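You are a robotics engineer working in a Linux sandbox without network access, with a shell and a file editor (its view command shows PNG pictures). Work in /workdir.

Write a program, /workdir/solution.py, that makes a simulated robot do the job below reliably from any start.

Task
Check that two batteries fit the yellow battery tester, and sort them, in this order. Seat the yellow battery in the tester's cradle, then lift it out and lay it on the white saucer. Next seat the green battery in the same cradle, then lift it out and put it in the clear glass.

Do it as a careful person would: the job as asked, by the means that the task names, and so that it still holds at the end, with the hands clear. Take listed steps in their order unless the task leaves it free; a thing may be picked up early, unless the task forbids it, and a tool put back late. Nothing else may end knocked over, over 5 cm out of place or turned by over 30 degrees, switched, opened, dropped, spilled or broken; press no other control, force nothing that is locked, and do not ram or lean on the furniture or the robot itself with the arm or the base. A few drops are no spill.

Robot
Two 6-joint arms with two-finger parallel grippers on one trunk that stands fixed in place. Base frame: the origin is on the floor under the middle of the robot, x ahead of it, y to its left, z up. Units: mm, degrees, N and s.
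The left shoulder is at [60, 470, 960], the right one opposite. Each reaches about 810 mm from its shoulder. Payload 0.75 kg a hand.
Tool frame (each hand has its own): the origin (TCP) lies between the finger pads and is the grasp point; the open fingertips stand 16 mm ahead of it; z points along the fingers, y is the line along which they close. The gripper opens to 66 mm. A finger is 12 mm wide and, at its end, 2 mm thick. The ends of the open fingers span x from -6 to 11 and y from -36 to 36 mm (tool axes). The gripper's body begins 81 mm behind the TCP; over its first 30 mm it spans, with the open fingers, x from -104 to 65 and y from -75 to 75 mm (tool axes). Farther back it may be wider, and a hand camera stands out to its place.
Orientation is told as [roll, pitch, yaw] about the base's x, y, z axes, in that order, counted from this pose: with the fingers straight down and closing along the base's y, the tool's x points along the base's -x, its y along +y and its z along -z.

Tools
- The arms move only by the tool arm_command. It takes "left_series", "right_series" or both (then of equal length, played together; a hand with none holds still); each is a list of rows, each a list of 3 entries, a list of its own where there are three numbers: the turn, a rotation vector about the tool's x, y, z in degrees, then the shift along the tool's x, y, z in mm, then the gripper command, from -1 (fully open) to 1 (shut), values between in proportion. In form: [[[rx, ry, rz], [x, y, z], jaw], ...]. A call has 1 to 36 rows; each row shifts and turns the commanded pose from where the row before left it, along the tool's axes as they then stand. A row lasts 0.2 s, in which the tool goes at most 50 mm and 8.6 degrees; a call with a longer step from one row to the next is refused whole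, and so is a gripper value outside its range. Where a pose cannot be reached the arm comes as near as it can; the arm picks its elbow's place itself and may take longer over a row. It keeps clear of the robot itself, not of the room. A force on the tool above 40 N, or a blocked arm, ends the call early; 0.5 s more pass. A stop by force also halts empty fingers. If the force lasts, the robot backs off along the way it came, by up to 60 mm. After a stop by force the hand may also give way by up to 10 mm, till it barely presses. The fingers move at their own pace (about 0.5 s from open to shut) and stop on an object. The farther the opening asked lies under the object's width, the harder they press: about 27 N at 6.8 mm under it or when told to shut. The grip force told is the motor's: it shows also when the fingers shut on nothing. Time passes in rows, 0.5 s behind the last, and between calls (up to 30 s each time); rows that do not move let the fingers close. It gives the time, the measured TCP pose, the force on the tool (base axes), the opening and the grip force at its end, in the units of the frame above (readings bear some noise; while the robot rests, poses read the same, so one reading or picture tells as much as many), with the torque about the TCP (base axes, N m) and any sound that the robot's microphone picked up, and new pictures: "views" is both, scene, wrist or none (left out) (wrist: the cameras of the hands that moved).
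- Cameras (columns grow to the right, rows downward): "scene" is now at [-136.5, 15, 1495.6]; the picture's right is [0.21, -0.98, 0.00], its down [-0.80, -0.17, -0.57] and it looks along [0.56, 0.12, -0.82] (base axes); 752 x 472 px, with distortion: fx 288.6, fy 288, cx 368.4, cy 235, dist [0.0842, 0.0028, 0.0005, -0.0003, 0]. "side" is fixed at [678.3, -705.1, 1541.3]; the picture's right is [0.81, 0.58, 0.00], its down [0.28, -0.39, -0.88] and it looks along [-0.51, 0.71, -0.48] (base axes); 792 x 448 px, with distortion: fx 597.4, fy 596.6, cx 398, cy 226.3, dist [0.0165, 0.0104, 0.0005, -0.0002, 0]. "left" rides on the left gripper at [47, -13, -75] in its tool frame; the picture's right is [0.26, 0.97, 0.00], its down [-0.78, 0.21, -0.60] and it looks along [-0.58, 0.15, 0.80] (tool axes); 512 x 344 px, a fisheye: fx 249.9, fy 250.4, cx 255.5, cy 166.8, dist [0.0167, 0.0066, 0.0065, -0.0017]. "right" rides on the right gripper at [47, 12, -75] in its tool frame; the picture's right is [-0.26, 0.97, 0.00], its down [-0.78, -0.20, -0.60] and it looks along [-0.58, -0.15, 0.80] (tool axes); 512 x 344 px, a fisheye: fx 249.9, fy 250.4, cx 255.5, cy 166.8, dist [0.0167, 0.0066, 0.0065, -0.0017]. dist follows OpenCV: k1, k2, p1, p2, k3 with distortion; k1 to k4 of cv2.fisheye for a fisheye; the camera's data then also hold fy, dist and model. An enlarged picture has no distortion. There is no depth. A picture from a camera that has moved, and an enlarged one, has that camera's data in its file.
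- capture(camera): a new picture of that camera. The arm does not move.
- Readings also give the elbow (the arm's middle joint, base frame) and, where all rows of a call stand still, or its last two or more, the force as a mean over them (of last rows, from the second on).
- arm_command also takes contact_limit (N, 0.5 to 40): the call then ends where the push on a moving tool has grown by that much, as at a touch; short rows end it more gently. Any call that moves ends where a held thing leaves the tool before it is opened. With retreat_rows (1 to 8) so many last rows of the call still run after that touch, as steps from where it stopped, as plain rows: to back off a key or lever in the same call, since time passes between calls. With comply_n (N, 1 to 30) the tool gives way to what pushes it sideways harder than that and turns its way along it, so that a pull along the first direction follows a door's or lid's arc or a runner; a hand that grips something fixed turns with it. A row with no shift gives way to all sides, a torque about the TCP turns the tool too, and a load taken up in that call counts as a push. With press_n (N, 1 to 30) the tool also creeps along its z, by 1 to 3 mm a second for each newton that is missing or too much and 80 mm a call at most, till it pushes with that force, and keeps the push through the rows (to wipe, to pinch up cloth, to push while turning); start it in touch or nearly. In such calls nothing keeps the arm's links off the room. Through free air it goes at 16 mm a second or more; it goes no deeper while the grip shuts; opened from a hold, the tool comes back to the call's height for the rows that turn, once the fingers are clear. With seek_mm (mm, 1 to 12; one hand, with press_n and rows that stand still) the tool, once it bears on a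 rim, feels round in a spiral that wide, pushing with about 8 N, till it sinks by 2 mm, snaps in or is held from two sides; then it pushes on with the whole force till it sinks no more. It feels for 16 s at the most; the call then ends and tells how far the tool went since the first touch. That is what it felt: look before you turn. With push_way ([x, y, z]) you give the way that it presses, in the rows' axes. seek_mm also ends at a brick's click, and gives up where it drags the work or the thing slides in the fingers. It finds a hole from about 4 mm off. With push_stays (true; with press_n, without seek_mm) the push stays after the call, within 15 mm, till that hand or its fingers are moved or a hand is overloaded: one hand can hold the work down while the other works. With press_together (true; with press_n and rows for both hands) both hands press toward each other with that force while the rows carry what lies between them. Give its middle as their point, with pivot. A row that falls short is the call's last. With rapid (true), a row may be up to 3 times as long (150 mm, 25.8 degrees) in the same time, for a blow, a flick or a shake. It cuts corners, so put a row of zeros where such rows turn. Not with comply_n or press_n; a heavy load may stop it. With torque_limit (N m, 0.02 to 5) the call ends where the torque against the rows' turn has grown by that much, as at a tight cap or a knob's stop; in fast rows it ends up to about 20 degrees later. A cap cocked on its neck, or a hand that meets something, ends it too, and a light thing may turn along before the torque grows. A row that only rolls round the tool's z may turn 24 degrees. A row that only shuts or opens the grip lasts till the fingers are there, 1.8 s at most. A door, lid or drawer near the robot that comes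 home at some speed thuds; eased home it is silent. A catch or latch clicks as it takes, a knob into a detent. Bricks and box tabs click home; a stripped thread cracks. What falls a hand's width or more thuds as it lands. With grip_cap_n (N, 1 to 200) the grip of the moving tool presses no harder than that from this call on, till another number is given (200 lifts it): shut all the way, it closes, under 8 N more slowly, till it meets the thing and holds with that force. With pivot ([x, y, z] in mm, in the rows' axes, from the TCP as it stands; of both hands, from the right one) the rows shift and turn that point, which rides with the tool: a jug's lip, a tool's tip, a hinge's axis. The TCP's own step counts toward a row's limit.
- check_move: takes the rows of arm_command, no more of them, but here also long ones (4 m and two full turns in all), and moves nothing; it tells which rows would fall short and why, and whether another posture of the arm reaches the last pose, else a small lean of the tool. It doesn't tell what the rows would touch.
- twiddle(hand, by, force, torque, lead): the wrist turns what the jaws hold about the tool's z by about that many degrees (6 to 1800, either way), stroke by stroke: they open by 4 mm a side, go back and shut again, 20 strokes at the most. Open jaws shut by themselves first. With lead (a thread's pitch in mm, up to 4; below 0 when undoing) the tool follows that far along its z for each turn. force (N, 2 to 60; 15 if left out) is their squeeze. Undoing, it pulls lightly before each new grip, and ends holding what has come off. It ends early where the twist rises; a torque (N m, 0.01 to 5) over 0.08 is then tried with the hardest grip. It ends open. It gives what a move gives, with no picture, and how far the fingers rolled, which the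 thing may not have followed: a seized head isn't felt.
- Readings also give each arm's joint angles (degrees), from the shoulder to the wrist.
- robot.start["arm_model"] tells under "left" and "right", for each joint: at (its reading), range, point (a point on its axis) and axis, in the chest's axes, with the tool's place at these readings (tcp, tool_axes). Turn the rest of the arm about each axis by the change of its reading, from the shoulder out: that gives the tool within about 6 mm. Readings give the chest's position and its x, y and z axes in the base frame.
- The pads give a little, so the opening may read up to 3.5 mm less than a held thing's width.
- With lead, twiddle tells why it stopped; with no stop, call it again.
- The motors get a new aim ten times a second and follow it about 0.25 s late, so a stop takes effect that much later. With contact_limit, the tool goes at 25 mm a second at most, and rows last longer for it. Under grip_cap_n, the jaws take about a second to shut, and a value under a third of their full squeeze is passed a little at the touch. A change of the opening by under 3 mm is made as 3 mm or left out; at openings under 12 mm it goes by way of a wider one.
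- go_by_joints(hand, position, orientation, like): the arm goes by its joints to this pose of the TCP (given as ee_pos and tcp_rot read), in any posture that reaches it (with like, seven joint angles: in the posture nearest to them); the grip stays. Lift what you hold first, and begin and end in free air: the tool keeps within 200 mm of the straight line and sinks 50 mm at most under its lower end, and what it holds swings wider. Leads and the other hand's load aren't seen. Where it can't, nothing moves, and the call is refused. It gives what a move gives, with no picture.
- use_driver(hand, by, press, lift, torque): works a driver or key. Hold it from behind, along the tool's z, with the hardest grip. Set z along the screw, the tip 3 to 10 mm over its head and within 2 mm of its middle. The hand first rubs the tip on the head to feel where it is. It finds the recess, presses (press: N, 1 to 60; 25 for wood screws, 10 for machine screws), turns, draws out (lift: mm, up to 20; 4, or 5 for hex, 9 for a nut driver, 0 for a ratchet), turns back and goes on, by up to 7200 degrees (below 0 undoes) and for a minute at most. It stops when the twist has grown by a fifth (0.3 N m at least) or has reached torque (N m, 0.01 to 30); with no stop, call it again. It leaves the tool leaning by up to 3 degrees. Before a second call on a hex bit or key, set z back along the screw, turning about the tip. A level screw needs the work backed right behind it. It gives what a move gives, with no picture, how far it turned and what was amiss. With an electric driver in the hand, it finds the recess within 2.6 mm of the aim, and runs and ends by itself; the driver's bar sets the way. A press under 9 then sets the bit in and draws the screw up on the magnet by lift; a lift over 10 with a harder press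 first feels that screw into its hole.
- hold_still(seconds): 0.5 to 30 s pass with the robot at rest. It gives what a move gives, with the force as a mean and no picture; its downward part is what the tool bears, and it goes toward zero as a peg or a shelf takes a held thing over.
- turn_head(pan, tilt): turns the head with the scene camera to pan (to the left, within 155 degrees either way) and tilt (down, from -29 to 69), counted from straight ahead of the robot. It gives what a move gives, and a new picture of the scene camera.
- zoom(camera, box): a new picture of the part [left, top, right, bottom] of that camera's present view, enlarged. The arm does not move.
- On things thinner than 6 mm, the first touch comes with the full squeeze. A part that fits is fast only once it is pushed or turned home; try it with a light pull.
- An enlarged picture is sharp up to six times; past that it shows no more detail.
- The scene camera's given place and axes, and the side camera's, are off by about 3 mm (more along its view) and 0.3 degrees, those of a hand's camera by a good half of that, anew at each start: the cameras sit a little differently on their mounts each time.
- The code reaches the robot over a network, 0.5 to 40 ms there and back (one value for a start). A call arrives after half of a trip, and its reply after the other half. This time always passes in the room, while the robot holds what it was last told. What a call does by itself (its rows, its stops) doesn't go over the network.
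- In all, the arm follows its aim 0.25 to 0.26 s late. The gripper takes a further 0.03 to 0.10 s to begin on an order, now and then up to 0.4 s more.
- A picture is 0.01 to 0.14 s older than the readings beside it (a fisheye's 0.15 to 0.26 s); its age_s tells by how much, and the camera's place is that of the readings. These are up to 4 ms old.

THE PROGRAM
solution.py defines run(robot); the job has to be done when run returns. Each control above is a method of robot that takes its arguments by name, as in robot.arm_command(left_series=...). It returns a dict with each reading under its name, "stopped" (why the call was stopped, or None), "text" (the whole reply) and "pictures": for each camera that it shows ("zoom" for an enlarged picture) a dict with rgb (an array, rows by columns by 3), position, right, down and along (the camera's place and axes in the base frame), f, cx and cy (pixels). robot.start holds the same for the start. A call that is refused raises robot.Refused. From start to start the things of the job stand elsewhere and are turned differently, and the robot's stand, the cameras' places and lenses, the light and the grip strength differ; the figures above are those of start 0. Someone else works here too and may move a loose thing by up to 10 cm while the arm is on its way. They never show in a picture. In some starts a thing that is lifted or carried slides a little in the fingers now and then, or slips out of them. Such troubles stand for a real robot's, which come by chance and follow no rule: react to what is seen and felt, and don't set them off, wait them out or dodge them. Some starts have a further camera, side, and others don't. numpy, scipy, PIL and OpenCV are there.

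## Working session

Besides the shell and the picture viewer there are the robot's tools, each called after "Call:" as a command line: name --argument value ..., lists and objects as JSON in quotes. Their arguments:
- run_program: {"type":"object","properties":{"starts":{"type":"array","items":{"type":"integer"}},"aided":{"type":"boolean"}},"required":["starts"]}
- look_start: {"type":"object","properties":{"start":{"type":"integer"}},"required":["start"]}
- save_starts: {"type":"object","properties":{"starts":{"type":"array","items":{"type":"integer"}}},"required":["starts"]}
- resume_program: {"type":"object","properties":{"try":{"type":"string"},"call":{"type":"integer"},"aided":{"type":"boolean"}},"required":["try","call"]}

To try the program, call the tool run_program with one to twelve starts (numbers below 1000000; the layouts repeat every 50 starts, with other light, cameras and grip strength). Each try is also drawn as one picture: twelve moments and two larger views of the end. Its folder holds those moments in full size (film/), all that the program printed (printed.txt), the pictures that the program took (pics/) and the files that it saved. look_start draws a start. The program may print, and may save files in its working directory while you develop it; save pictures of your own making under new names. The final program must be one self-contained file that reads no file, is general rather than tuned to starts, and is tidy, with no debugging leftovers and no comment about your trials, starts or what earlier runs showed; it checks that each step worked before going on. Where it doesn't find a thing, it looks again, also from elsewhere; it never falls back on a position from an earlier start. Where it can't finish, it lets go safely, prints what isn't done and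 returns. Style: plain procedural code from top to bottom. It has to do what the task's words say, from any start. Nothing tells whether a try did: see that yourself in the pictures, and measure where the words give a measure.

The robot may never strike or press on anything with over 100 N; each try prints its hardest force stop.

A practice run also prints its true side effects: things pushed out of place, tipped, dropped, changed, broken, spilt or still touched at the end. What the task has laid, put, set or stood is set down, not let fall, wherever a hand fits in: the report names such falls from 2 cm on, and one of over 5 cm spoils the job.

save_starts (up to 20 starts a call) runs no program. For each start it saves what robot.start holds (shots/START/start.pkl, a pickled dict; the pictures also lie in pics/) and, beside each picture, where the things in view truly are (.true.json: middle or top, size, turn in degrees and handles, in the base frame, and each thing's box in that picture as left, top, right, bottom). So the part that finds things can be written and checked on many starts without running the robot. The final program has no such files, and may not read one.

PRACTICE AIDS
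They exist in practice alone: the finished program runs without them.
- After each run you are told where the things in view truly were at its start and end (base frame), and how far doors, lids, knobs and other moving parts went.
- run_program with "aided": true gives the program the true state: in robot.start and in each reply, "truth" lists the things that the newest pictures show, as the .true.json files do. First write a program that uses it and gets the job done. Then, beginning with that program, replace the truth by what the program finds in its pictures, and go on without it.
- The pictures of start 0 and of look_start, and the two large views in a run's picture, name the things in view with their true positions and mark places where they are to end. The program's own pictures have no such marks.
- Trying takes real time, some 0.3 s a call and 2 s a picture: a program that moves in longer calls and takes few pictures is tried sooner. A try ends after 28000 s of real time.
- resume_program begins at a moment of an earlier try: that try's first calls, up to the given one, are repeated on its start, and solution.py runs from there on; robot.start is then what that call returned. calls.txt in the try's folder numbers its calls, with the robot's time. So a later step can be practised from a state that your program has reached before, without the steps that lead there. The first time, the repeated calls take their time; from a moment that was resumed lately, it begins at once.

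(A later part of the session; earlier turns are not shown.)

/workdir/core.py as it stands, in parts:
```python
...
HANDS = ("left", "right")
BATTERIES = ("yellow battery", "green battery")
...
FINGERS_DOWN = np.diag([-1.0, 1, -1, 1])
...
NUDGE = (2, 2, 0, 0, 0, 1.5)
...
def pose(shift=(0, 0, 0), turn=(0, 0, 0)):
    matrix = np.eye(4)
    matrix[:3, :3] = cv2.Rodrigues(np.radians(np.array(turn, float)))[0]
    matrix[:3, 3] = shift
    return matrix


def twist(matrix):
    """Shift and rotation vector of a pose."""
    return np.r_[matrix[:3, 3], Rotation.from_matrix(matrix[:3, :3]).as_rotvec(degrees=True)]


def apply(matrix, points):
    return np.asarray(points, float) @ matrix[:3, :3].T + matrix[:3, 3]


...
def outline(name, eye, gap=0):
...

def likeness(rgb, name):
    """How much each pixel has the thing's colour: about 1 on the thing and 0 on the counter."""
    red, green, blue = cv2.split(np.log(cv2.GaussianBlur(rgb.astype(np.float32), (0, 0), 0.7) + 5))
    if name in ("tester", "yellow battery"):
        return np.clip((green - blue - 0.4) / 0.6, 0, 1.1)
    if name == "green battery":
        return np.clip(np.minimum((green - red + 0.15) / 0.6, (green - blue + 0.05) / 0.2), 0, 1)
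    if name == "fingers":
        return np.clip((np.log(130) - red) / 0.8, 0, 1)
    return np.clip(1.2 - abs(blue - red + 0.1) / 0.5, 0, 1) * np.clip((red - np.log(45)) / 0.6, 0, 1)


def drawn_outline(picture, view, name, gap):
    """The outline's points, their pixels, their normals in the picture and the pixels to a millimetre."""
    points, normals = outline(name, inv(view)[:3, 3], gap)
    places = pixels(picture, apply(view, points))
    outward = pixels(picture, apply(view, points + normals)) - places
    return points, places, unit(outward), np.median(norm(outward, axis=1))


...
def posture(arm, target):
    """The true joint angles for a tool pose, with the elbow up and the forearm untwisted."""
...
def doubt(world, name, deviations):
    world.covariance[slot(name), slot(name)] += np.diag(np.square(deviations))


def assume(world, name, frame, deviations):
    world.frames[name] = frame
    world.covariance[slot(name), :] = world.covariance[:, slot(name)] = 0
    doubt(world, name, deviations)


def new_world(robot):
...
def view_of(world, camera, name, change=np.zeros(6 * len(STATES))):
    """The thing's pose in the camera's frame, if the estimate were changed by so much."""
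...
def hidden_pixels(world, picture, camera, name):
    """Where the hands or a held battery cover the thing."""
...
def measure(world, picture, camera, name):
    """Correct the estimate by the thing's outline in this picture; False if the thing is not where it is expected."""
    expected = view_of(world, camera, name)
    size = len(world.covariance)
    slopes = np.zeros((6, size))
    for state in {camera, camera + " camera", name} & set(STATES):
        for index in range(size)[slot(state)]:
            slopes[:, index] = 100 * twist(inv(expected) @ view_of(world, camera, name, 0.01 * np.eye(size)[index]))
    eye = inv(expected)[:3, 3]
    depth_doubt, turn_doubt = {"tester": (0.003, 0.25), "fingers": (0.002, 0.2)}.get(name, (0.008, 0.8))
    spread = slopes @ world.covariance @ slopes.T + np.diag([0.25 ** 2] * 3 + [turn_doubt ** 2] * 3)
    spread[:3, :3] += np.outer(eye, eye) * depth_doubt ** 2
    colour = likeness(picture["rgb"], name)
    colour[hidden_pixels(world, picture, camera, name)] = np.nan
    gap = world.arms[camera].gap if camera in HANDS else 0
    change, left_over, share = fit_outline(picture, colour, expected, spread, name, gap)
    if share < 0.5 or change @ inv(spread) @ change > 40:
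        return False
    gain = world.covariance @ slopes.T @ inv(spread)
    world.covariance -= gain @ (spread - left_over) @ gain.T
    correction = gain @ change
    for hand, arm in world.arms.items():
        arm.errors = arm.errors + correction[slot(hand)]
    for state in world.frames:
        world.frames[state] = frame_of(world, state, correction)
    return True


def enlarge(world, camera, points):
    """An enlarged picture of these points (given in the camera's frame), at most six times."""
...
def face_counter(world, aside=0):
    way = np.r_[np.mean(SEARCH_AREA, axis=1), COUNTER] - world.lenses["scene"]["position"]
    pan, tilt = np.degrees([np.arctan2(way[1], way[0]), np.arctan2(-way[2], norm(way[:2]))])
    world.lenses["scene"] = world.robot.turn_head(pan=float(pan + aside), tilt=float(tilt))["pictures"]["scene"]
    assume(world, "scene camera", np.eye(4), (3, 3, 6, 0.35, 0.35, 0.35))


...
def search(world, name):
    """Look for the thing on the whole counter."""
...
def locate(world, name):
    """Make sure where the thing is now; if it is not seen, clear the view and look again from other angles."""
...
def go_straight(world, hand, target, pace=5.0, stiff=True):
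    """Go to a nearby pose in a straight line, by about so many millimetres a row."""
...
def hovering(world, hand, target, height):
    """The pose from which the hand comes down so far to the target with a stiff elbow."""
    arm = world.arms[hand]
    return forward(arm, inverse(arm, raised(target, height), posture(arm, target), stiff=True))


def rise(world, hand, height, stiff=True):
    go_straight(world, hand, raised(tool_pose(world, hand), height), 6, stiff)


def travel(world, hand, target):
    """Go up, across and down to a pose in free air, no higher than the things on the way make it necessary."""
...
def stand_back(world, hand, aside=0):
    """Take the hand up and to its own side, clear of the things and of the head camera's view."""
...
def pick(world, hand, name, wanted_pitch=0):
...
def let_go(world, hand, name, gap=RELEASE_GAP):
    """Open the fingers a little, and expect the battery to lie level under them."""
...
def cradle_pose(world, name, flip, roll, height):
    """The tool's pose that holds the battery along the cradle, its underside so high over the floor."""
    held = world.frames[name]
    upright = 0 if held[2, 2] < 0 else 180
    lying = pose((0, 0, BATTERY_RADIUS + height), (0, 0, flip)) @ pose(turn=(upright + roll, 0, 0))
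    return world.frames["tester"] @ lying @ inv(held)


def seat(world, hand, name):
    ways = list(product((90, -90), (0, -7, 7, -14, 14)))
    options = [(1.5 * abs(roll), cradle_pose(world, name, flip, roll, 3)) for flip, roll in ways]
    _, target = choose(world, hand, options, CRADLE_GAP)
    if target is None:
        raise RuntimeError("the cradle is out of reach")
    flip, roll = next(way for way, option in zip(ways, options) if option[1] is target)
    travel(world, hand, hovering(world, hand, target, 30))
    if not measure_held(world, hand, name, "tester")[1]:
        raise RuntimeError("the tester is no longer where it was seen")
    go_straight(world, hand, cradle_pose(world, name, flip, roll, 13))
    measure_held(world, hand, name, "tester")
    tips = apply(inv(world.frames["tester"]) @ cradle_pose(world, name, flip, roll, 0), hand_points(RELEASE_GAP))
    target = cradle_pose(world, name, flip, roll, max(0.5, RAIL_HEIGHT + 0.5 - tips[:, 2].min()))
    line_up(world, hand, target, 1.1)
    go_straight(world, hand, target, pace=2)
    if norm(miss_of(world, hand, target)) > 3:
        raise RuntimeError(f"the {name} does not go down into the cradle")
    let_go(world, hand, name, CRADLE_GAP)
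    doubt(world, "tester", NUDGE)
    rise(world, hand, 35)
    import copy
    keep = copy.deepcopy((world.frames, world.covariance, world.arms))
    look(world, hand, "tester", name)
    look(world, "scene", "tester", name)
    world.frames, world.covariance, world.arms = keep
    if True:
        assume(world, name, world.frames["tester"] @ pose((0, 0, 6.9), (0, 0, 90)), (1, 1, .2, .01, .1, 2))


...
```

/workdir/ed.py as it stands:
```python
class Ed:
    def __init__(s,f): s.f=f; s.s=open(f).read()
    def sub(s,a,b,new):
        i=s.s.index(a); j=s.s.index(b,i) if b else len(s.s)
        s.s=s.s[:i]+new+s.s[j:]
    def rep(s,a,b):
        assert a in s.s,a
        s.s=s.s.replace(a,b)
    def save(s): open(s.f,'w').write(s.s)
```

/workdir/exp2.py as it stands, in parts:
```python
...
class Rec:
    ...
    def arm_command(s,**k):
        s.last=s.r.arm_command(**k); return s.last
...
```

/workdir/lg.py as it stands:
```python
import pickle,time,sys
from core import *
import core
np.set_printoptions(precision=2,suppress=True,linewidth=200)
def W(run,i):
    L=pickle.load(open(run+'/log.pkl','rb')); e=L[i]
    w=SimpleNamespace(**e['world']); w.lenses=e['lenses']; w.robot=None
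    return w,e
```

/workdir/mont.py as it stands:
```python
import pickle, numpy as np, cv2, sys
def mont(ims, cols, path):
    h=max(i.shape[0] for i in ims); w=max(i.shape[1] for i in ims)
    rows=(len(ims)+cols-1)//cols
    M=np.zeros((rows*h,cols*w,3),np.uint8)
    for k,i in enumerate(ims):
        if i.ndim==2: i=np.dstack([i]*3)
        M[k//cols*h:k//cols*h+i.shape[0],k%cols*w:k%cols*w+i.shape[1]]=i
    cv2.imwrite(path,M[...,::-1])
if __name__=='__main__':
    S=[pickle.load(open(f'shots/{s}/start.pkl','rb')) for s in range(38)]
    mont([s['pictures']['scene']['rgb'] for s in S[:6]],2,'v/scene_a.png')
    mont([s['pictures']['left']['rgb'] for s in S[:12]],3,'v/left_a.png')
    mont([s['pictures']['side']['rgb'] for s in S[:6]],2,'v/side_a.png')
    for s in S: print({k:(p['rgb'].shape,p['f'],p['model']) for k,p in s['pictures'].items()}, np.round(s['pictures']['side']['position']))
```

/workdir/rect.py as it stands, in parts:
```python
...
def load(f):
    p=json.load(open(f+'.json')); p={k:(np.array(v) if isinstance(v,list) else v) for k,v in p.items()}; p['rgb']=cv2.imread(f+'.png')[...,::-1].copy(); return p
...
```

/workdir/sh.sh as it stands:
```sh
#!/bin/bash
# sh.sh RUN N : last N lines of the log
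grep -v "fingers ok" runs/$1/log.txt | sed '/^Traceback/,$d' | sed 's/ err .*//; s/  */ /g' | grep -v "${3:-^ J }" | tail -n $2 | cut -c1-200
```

```bash
cd /workdir && cat > ov.py <<'EOF'
import sys,pickle,functools
from core import *
from mont import mont
@functools.cache
def LL(r): return pickle.load(open(f'runs/{r}/log.pkl','rb'))
ims=[]
size=int(sys.argv[2])
for a in sys.argv[3:]:
    if '_' in a: r=a; continue
    e=LL(r)[int(a)];im=e['picture']['rgb'].copy()
    U=drawn_outline(e['picture'],e['view'],e['name'],e['gap'])[1]
    for u in U[::2]:cv2.circle(im,tuple(np.round(u).astype(int)),1,(0,0,255) if e['ok'] else (255,0,0),-1)
    if im.shape[1]>512:
        x=int(np.clip(U[:,0].mean()-256,0,im.shape[1]-512));im=im[:,x:x+512].copy()
    im=cv2.resize(im,None,fx=size/512,fy=size/512,interpolation=cv2.INTER_AREA)
    cv2.putText(im,r[9:]+':'+a,(5,20),0,.6,(255,255,255),2);ims.append(im)
mont(ims,int(sys.argv[1]),'v/a.png')
EOF
python ov.py 3 512 011_start6 2 011_start9 4 011_start7 3 011_start2 23 25 011_start1 16; ./sh.sh 011_start2 36 | head -20
```

```text
 go [247.8 4.9 885.9] miss [-1.4 -0.4 0.4] tilt [-0.3 0.7 -0.1] F 5 c23
 gap 0 -> 12.9 F 28.5
 go [249.3 5.3 923.2] miss [ 1.3 -1. 2.8] tilt [ 0.7 -2.5 0.1] F 17 c25
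 M15 left yellow battery ok share 0.94 chi 2 d [-0.4 0.1 1.4 0. -0.2 0.3] at [ 4. 0. 11.]
>> seat ['left', 'yellow battery'] call 26
 choose left 1.1 (array([ 0., 2., -100.]), array([ 48. , 21.4, 87.9, -0.7, 71.5, -42.5]))
>> travel ['left'] call 26
 go [248. 6.3 940.3] miss [-0.1 0.4 -0.8] tilt [ 0. -0.1 0. ] F 9 c27
 M16 left yellow battery FAIL share 0.41 chi 0 d [-0.2 -0.1 0.4 -0. 0.3 0.2] at [ 4. 0. 11.]
 M17 left tester ok share 0.99 chi 2 d [ 0.5 -1.5 0.8 -0.2 -0.4 -0.2] at [359.7 144. 898.1]
 M18 left yellow battery FAIL share 0.50 chi 142 d [20.3 -5.2 1.9 -0. -3.2 0.2] at [ 4. 0. 11.]
 go [359.6 143.5 917. ] miss [ 0.2 1. -0.3] tilt [-0.6 -0.6 0.1] F 5 c31
 M19 left yellow battery FAIL share 0.35 chi 23 d [ 5.4 -1.5 4.3 -0. -0.2 -4. ] at [ 4. 0. 11.]
 M20 left tester ok share 0.97 chi 1 d [-0. 0.2 0.5 0.2 -0.2 0.1] at [359.7 144. 898.1]
 M21 left yellow battery FAIL share 0.53 chi 49 d [ 4.9 -3.5 8.8 0. -2.3 0.7] at [ 4. 0. 11.]
 go [359.7 143.5 907.5] miss [-0.6 -0.3 0. ] tilt [ 0.4 0. -0.3] F 6 c34
>> let_go ['left', 'yellow battery', 23.0] call 34
 RELEASE mid [360.3 144.3 908.5] low 901.5 axis [ 1. 100. 0.] toolz [ -1. 2. -100.]
 gap 23.0 -> 22.6 F 0.0
 go [361.1 143.7 942.5] miss [ 0.7 -0.1 0.2] tilt [-2.5 -2.7 -0. ] F 10 c36
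```

View /workdir/v/a.png

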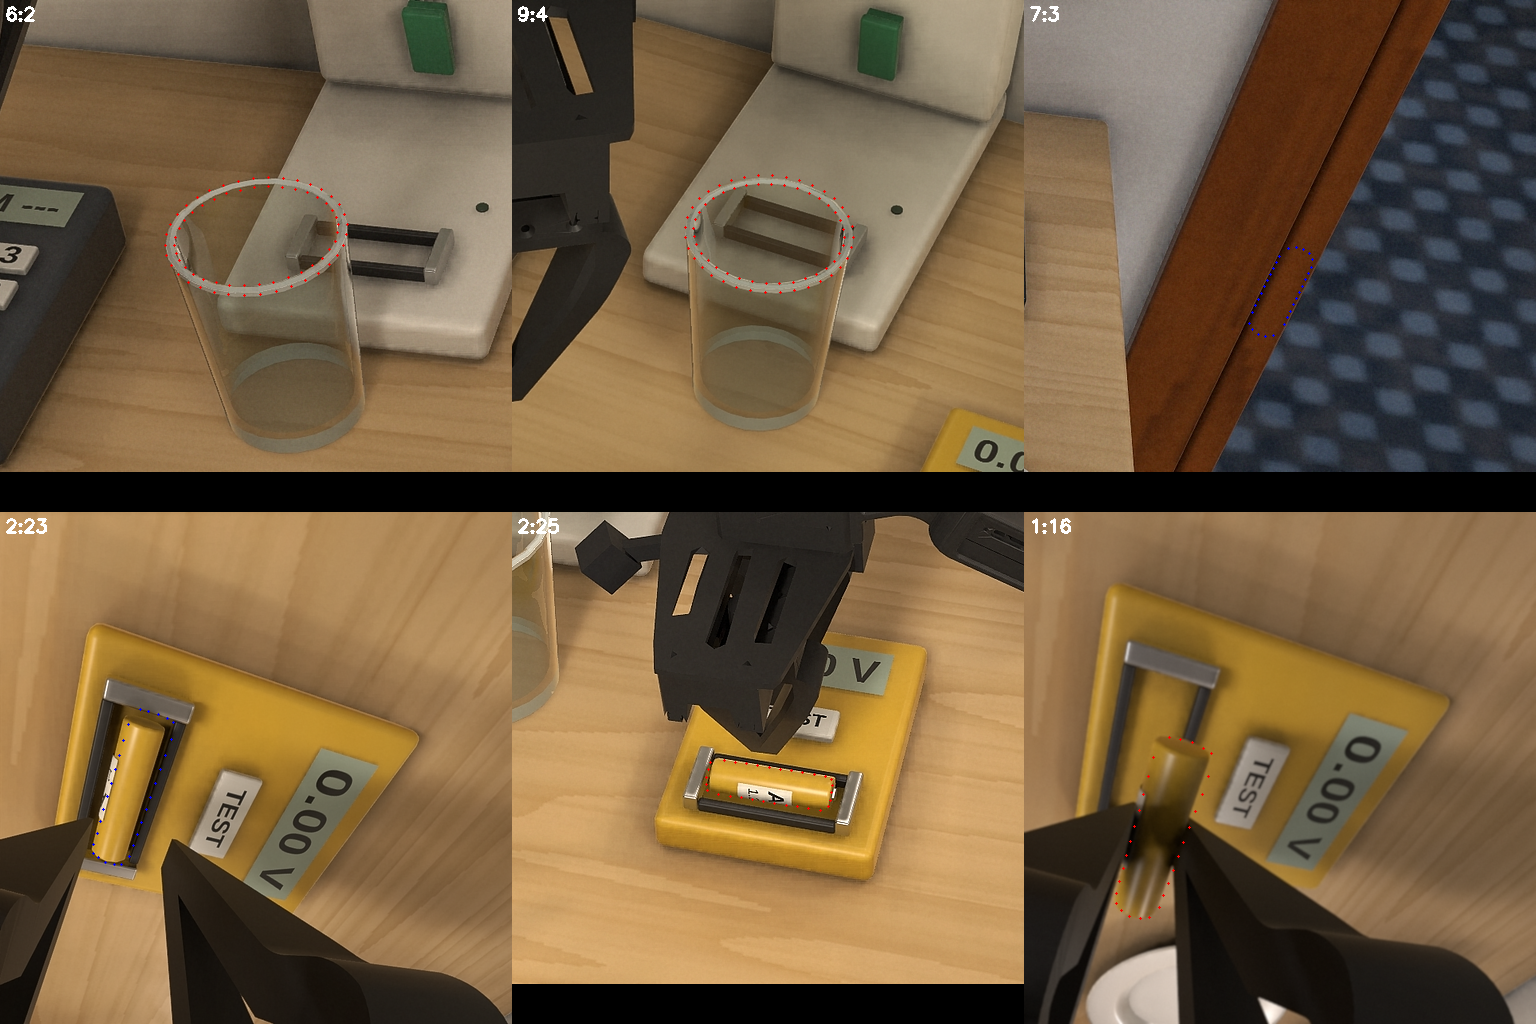

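```bash
cd /workdir && grep '!!' runs/011_start2/log.txt | cut -c1-600; cat runs/011_start2/printed.txt | tail -5; ls runs/011_start2; cat > held.py <<'EOF'
import sys,pickle,glob,re
for r in sorted(glob.glob(f'runs/{sys.argv[1]}*')):
    out=[]
    for l in open(r+'/log.txt'):
        if l.startswith('>> pick'): out.append('\n  |')
        m=re.search(r'M(\d+) left (\w+) battery (\w+) .* at \[(.*?)\]',l)
        if m and abs(float(m[4].split()[2]))<100: out.append(('('+','.join(m[4].split()[::2])+')') if m[3]=='ok' else 'F'+m[1])
        if 'left the tool' in l and '!!' in l: out.append('SLIP')
    print(r,*out)
EOF
python held.py 011 | grep -v '^  |$'; for s in 3 5 10; do grep -E "RELEASE|gap 23.0 -> 1" runs/011_start$s/log.txt; grep -B1 "gap 0 " runs/011_start$s/log.txt | grep go; done
```

```text
  !! call 48 58.9 stopped in row 10 (left hand): the held thing left the tool; the commanded pose is now the measured one ['stopped in row 10 (left hand): the held thing left the tool; the commanded pose is now the measured one'] [356.9, 155.1, 950.9] 0.0 [-2.1, 2.8, -0.8]
Traceback (most recent call last):
RuntimeError: the yellow battery slipped out of the fingers


calls.txt
film
film.png
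log.pkl
log.txt
pics
printed.txt
solution.py
runs/011_start1 
  | (3.7,9.5) F16 F18 (8.1,11.8)
runs/011_start10 
  | (4.8,12.1) F16 F18 F19 F21 
  | F30 F31 (2.6,16.9) 
  | (4.9,10.5) (4.9,10.6) (4.9,10.7) 
  | (-8.,26.4) (-8.2,26.7) (-8.4,26.9) (-8.4,27.1)
runs/011_start2 
  | (4.,11.) F16 F18 F19 F21 
  | SLIP
runs/011_start3 
  | (4.2,12.4) F16 F18 (8.6,10.5) 
  | F29 F30 (-0.3,15.) 
  | (5.4,12.3) (4.1,12.8) (3.7,13.) 
  | (-7.4,26.2) (-7.3,26.3) (-7.4,26.4) (-7.5,26.6)
runs/011_start4 
  | (3.7,10.7) F16 F18 F19 F21 
  | F30 F31 F32 (1.3,21.3) 
  | (3.2,12.3) (3.1,12.6) (3.1,12.8) 
runs/011_start5 
  | (3.9,10.4) F16 F18 F19 F21 
  | (2.6,14.9) (2.4,14.8) 
  | (3.5,12.5) (3.5,12.6) (3.3,12.7) 
  | (15.2,26.3) (15.,26.5) (14.9,26.6) (14.4,27.1)
runs/011_start6
runs/011_start7 
runs/011_start8 
runs/011_start9
   RELEASE mid [350.2 152.3 910. ] low 902.2 axis [  1. 100.  -3.] toolz [   3.    2. -100.]
   RELEASE mid [396.8 -80.3 892.6] low 884.9 axis [88. 47. -3.] toolz [ 25. -42. -87.]
   RELEASE mid [347.2 149.9 906.9] low 898.7 axis [ -2. 100.   5.] toolz [  -4.    4. -100.]
   RELEASE mid [331.  338.  930.2] low 907.7 axis [39. 59. 70.] toolz [  5.  16. -99.]
  go [257.9  35.5 885.9] miss [ 1.  -0.7 -1.7] tilt [-0.3 -0.2  0.1] F 6 c25
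  go [350.2 151.  903.9] miss [ 0.2 -0.1 -2.8] tilt [-0.  -0.1  0. ] F 11 c47
  go [249.6 134.8 886.1] miss [ 0.7  0.9 -1.6] tilt [-0.7  0.3 -0.3] F 6 c64
  go [347.5 169.3 906.2] miss [-1.3  0.4 -2.9] tilt [-0.8 -0.6  0.3] F 9 c83
   RELEASE mid [351.  199.8 907.6] low 900.5 axis [ -0. 100.  -0.] toolz [  -0.    5. -100.]
   RELEASE mid [401.7 -67.6 897.4] low 888.7 axis [82. 57.  7.] toolz [ 27. -43. -86.]
   RELEASE mid [355.5 197.8 907.3] low 900.1 axis [ -1. 100.  -1.] toolz [  1. -16. -99.]
   RELEASE mid [383.9 346.2 929.5] low 906.5 axis [-50.  47. -73.] toolz [ 15. -17. -97.]
  go [419.9  82.  886. ] miss [ 0.8 -1.   1.4] tilt [-0.5 -0.  -0.1] F 9 c23
  go [352.5 199.6 903.9] miss [-0.9  0.3 -3. ] tilt [-0.6 -0.5 -0. ] F 13 c44
  go [250.3 339.4 886.8] miss [-0.8 -0.  -0.4] tilt [ 0.1  0.3 -0. ] F 5 c60
  go [356.3 179.9 905.9] miss [-0.7 -0.2 -3.7] tilt [-0.3 -0.3 -0.1] F 11 c79
   RELEASE mid [353.3 198.1 909.3] low 901.7 axis [ -0. 100.   2.] toolz [ -3.  31. -95.]
   RELEASE mid [396.1 -81.  892.7] low 885.1 axis [86. 50.  2.] toolz [ 26. -43. -86.]
   RELEASE mid [355.7 194.  910.2] low 903.1 axis [  2. 100.  -1.] toolz [   0.   -2. -100.]
   RELEASE mid [254.2 347.9 928.8] low 906.9 axis [-18.  72. -67.] toolz [ -1. -13. -99.]
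  go [246.7 233.7 887.1] miss [-0.2  0.   1. ] tilt [ 0.  -0.   0.2] F 8 c23
  go [353.3 196.8 903.8] miss [-0.8  0.7 -3.1] tilt [-0.4 -0.4 -0.2] F 12 c47
  go [375.3 314.8 886. ] miss [-1.1 -0.5  0.6] tilt [ 0.2  0.1 -0.1] F 6 c66
  go [354.7 178.4 906.1] miss [ 0.   0.4 -3.5] tilt [-0.2 -0.3 -0.1] F 10 c85
```

```bash
cd /workdir && tail -4 runs/011_start2/calls.txt; cat > solution.py <<'EOF'
import numpy as np
def run(robot):
    def show(r):
        t=[(x['name'][:12],x.get('centre') or x.get('top')) for x in r.get('truth',[]) if ('recharg' in x['name'] and x['centre'][0]>300) or 'tester cradle' in x['name']]
        print(r.get('clock'),r['left_ee_pos'],r['left_finger_gap'],r['left_finger_force'],r.get('stopped'),t)
    show(robot.start)
    show(robot.arm_command(left_series=[[[0,0,0],[0,0,0],1]],views='wrist'))
    robot.zoom(camera='left',box=[190,90,330,230])
    for k in (18,6,6,6,6,6,6,6):
        show(robot.arm_command(left_series=[[[0,0,0],[0,0,-k],1]],views='wrist'))
EOF
```

```text
45 51.9 s arm_command
46 54.3 s arm_command
47 56.0 s arm_command
48 58.9 s arm_command
```

Call:
resume_program --try "runs/011_start2" --call 47 --aided true

```text
start 2: the program ran to its end; ended at 62 s after 10 calls; force stops 0; side effects: rechargeable battery was let fall 3 cm into its place; picture: runs/012_start2/film.png
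truly, at the start (base frame, mm): rechargeable battery middle [243.0, 9.0, 887.0], turned -54.0 degrees; battery tester cradle top [352.0, 150.0, 898.0], turned 0.0 degrees; saucer middle [319.0, -141.0, 889.0], turned 174.0 degrees; rechargeable battery middle [241.0, 183.0, 887.0], turned -92.0 degrees; water glass middle [406.0, 290.0, 926.0], turned -38.0 degrees; encoder enter key middle [404.0, 443.0, 917.0], slid to -0.0 (shut 0.0, open 2.0); battery test button middle [392.0, 150.0, 900.0], slid to -0.0 (shut 0.0, open 2.0); encoder nine key middle [427.0, 443.0, 917.0], slid to -0.0 (shut 0.0, open 2.0); battery tester middle [390.0, 150.0, 893.0], turned -90.0 degrees; encoder zero key middle [404.0, 468.0, 917.0], slid to -0.0 (shut 0.0, open 2.0); encoder six key middle [450.0, 443.0, 917.0], slid to -0.0 (shut 0.0, open 2.0); returned key card middle [278.0, 460.0, 880.0], turned -98.0 degrees; encoder eight key middle [427.0, 468.0, 917.0], slid to -0.0 (shut 0.0, open 2.0); encoder clear key middle [404.0, 493.0, 917.0], slid to -0.0 (shut 0.0, open 2.0); encoder three key middle [473.0, 443.0, 917.0], slid to -0.0 (shut 0.0, open 2.0); encoder five key middle [450.0, 468.0, 917.0], slid to -0.0 (shut 0.0, open 2.0)
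truly, at the end (base frame, mm): rechargeable battery middle [353.0, 150.0, 912.0], turned -90.0 degrees; battery tester cradle top [354.0, 150.0, 898.0], turned 0.0 degrees; saucer middle [319.0, -141.0, 889.0], turned 174.0 degrees; rechargeable battery middle [241.0, 183.0, 887.0], turned -92.0 degrees; water glass middle [406.0, 290.0, 926.0], turned -38.0 degrees; battery test button middle [394.0, 150.0, 900.0], slid to -0.0 (shut 0.0, open 2.0); battery tester middle [392.0, 150.0, 893.0], turned -90.0 degrees; rubber stamp middle [578.0, 30.0, 914.0], turned -90.0 degrees; stationery drawer middle [358.0, 20.0, 701.0], slid to 0.0 (shut 0.0, open 296.0); encoder enter key middle [404.0, 443.0, 917.0], slid to -0.0 (shut 0.0, open 2.0); encoder nine key middle [427.0, 443.0, 917.0], slid to -0.0 (shut 0.0, open 2.0); encoder six key middle [450.0, 443.0, 917.0], slid to -0.0 (shut 0.0, open 2.0); encoder three key middle [473.0, 443.0, 917.0], slid to -0.0 (shut 0.0, open 2.0); encoder zero key middle [404.0, 468.0, 917.0], slid to -0.0 (shut 0.0, open 2.0); ink pad middle [568.0, -100.0, 885.0], turned -90.0 degrees; returned key card middle [278.0, 460.0, 880.0], turned -98.0 degrees
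truly, parts that move: encoder enter key slides from 0 (shut) to 2 (open) mm: -0 at the start, -0 to -0 on the way, -0 at the end; battery test button slides from 0 (shut) to 2 (open) mm: -0 at the start, -0 to -0 on the way, -0 at the end; encoder nine key slides from 0 (shut) to 2 (open) mm: -0 at the start, -0 to -0 on the way, -0 at the end; encoder zero key slides from 0 (shut) to 2 (open) mm: -0 at the start, -0 to -0 on the way, -0 at the end; encoder six key slides from 0 (shut) to 2 (open) mm: -0 at the start, -0 to -0 on the way, -0 at the end; encoder eight key slides from 0 (shut) to 2 (open) mm: -0 at the start, -0 to -0 on the way, -0 at the end; encoder clear key slides from 0 (shut) to 2 (open) mm: -0 at the start, -0 to -0 on the way, -0 at the end; encoder three key slides from 0 (shut) to 2 (open) mm: -0 at the start, -0 to -0 on the way, -0 at the end
56.0 [357.3, 154.9, 917.6] 12.5 27.3 None [('rechargeable', [353.0, 150.0, 905.0]), ('battery test', [354.0, 150.0, 898.0])]
56.7 [357.3, 154.9, 917.6] 12.5 27.7 None [('rechargeable', [353.0, 150.0, 905.0]), ('battery test', [354.0, 150.0, 898.0])]
57.4 [356.9, 155.2, 924.9] 12.5 28.4 None [('rechargeable', [352.0, 151.0, 912.0]), ('battery test', [354.0, 150.0, 898.0])]
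58.2 [357.1, 154.4, 928.5] 12.5 28.6 None [('rechargeable', [352.0, 150.0, 916.0]), ('battery test', [354.0, 150.0, 898.0])]
58.9 [357.4, 154.5, 932.0] 12.5 27.8 None [('rechargeable', [352.0, 150.0, 920.0]), ('battery test', [354.0, 150.0, 898.0])]
59.6 [357.2, 154.4, 936.1] 12.5 28.0 None [('rechargeable', [352.0, 150.0, 924.0]), ('battery test', [354.0, 150.0, 898.0])]
60.3 [357.4, 154.1, 939.8] 12.5 27.8 None [('rechargeable', [353.0, 150.0, 927.0]), ('battery test', [354.0, 150.0, 898.0])]
61.0 [357.9, 153.3, 944.6] 12.5 28.2 None [('rechargeable', [353.0, 150.0, 932.0]), ('battery test', [354.0, 150.0, 898.0])]
61.8 [358.2, 152.8, 949.3] 12.5 27.8 None [('rechargeable', [353.0, 149.0, 937.0]), ('battery test', [354.0, 150.0, 898.0])]
62.5 [357.8, 153.2, 954.2] 0.0 0.1 None [('rechargeable', [353.0, 150.0, 912.0]), ('battery test', [354.0, 150.0, 898.0])]
```

```bash
cd /workdir && cat > t4.py <<'EOF'
from lg import *
from mont import mont
import glob
def feat(rgb,scale,kind):
    red, green, blue = cv2.split(np.log(cv2.GaussianBlur(rgb.astype(np.float32), (0, 0), max(.7,.25*scale)) + 5))
    def top(im,mm):
        k=int(mm*scale)|1
        return cv2.morphologyEx(im,cv2.MORPH_TOPHAT,np.ones((k,k),np.uint8))
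    if kind=='glass': return np.clip((top(blue,7)-.03)/.2,0,1)*np.clip(1.5 - abs(blue - red + 0.1) / 0.3, 0, 1)* np.clip((red - np.log(45)) / 0.6, 0, 1)
    yellow=(green-blue>.9)&(red-green<.55)
    return np.clip((red-np.median(red[yellow])+.4)/.4,0,1.1)
ims=[]
for r,i,k in [('011_start6',2,'glass'),('011_start9',4,'glass'),('011_start2',23,'y'),('011_start2',25,'y'),('011_start2',0,'y'),('007_start0',25,'y'),('007_start0',27,'y'),('011_start2',9,'y')]:
    w,e=W('runs/'+r,i)
    _,U,_,sc=drawn_outline(e['picture'],e['view'],e['name'],e['gap'])
    im=(feat(e['picture']['rgb'],sc,k)*230).astype(np.uint8)
    x=int(np.clip(U[:,0].mean()-256,0,im.shape[1]-512))
    ims.append(cv2.resize(im[:,x:x+512],None,fx=.75,fy=.75,interpolation=cv2.INTER_AREA))
mont(ims,4,'v/a.png')
EOF
python t4.py
```

```text
(no output)
```

View /workdir/v/a.png

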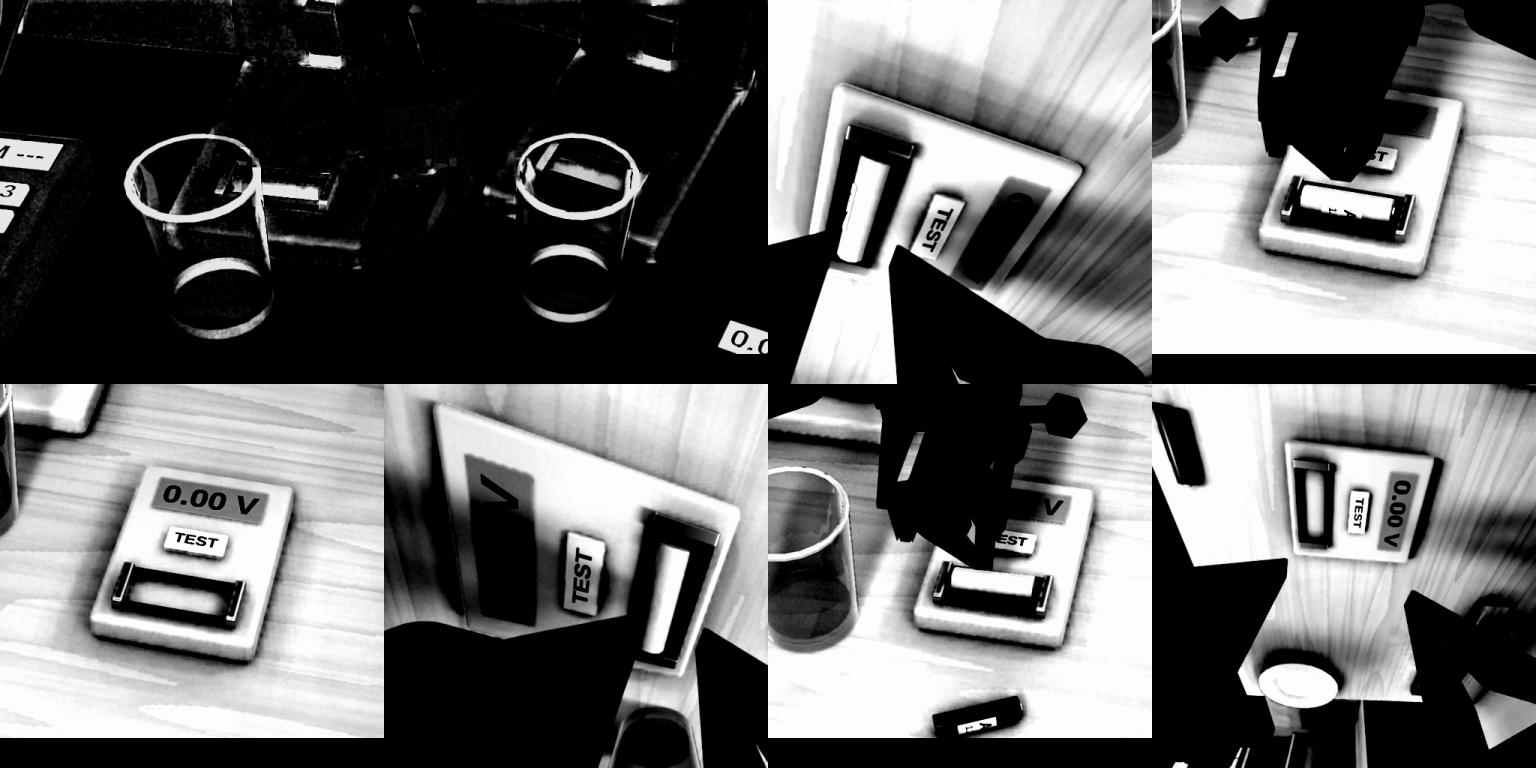

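```bash
cd /workdir && python - <<'EOF'
from ed import Ed
e=Ed('core.py')
e.sub('def likeness(','def drawn_outline','''def likeness(rgb, name, scale):
    """How much each pixel looks like the thing: about 1 on it and 0 round it. The scale is in pixels to a millimetre."""
    red, green, blue = cv2.split(np.log(cv2.GaussianBlur(rgb.astype(np.float32), (0, 0), 0.7) + 5))
    if name in ("tester", "yellow battery"):
        return np.clip(np.minimum((green - blue - 0.4) / 0.6, (0.75 - red + green) / 0.2), 0, 1.1)
    if name == "green battery":
        return np.clip(np.minimum((green - red + 0.15) / 0.6, (green - blue + 0.05) / 0.2), 0, 1)
    if name == "fingers":
        return np.clip((np.log(130) - red) / 0.8, 0, 1)
    pale = np.clip(1.2 - abs(blue - red + 0.1) / 0.5, 0, 1) * np.clip((red - np.log(45)) / 0.6, 0, 1)
    if name == "saucer":
        return pale
    width = int(7 * scale) | 1
    ridge = cv2.morphologyEx(blue, cv2.MORPH_TOPHAT, np.ones((width, width)))
    return np.clip((ridge - 0.03) / 0.2, 0, 1) * np.minimum(1.5 * pale, 1)


''')
e.rep('''    colour = likeness(picture["rgb"], name)
    colour[hidden_pixels(world, picture, camera, name)] = np.nan
    gap = world.arms[camera].gap if camera in HANDS else 0
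''','''    gap = world.arms[camera].gap if camera in HANDS else 0
    colour = likeness(picture["rgb"], name, drawn_outline(picture, expected, name, gap)[3])
    colour[hidden_pixels(world, picture, camera, name)] = np.nan
''')
e.rep('''likeness(picture["rgb"], name)
    colour[hidden_pixels(world, picture, "scene", name)] = 0''','''likeness(picture["rgb"], name, 0.9)
    colour[hidden_pixels(world, picture, "scene", name)] = 0''')
e.rep('RAIL_HEIGHT + 0.5 - tips','RAIL_HEIGHT + 1.2 - tips')
e.save()
EOF
cat > exp3.py <<'EOF'

import pickle,copy
def measure_held(*a): return [True,True]
def run(robot):
    world = new_world(robot); D=[]; name='yellow battery'
    rng=np.random.default_rng(int(robot.start['pictures']['scene']['rgb'].sum()))
    face_counter(world)
    for n in ("tester", "saucer", "glass", *BATTERIES): locate(world, n)
    look(world, "left", "fingers")
    for heading, height in ((-45, 150), (-100, 120)):
        travel(world, "left", world.frames["tester"] @ pose((30, -20, height), (0, 0, heading)) @ FINGERS_DOWN)
        look(world, "left", "fingers", "tester")
    def shot(cam,tag,tr):
        doubt(world,'tester',NUDGE)
        v=view_of(world,cam,'tester'); pic=enlarge(world,cam,apply(v,outline('tester',inv(v)[:3,3])[0])); ok=measure(world,pic,cam,'tester')
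        D.append(dict(picture=pic,camera=cam,tag=tag,truth=tr,ok=ok,world=copy.deepcopy({k:v for k,v in vars(world).items() if k not in('robot','lenses')}),lenses=dict(world.lenses)))
    stand_back(world,'left'); shot('scene','empty',None)
    try:
      for x,y,h,yaw,tilt in [(0,0,35,0,4),(1,7,9,0,0),(5,-3,35,10,0),(23,5,6,0,0),(0,0,9,50,0),(68,-8,6,70,0),(-6,2,35,-5,-5)]:
        pick(world,'left',name)
        T=min((cradle_pose(world,name,f,0,0) for f in (90,-90)),key=lambda t:abs(posture(world.arms['left'],t)[5]))
        c=world.frames['tester']@pose((0,0,7))
        T=c@pose((x,y,h),(0,0,yaw))@pose(turn=(tilt,0,0))@inv(c)@T
        travel(world,'left',hovering(world,'left',T,20)); go_straight(world,'left',T)
        let_go(world,'left',name,27); rise(world,'left',42-h); robot.hold_still(seconds=1.5)
        shot('left','hover',None); shot('scene','hover',None)
        stand_back(world,'left')
        tr=robot.capture(camera='scene')['truth']
        cr=[t for t in tr if t['name']=='battery tester cradle'][0]
        g=world.frames['green battery'][:3,3]
        b=max((t for t in tr if 'recharg' in t['name']),key=lambda t:norm(np.array(t['centre'])-g))
        loc=inv(pose(cr['top'],(0,0,cr['yaw'])))@pose(b['centre'],(0,0,b['yaw']))
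        D[-1]['truth']=D[-2]['truth']=loc
        shot('scene','clear',loc)
        print((x,y,h,yaw),np.round(twist(loc))[[0,1,2,5]],b.get('tilt'))
        assume(world,name,world.frames['tester']@loc,(.1,.1,.1,.01,.01,.1))
        global look
        if 'L' not in dir(): L=look
        look=lambda w,c,*n:L(w,c,*[k if k!=name else 'fingers' for k in n])
    except Exception as ex: print(repr(ex))
    pickle.dump(D,open('log.pkl','wb'))
EOF
sed -i '/^        global look$/d; s/^def run(robot):$/def run(robot):\n    global look/' exp3.py; cat core.py exp3.py > solution.py
```

```text
(no output)
```

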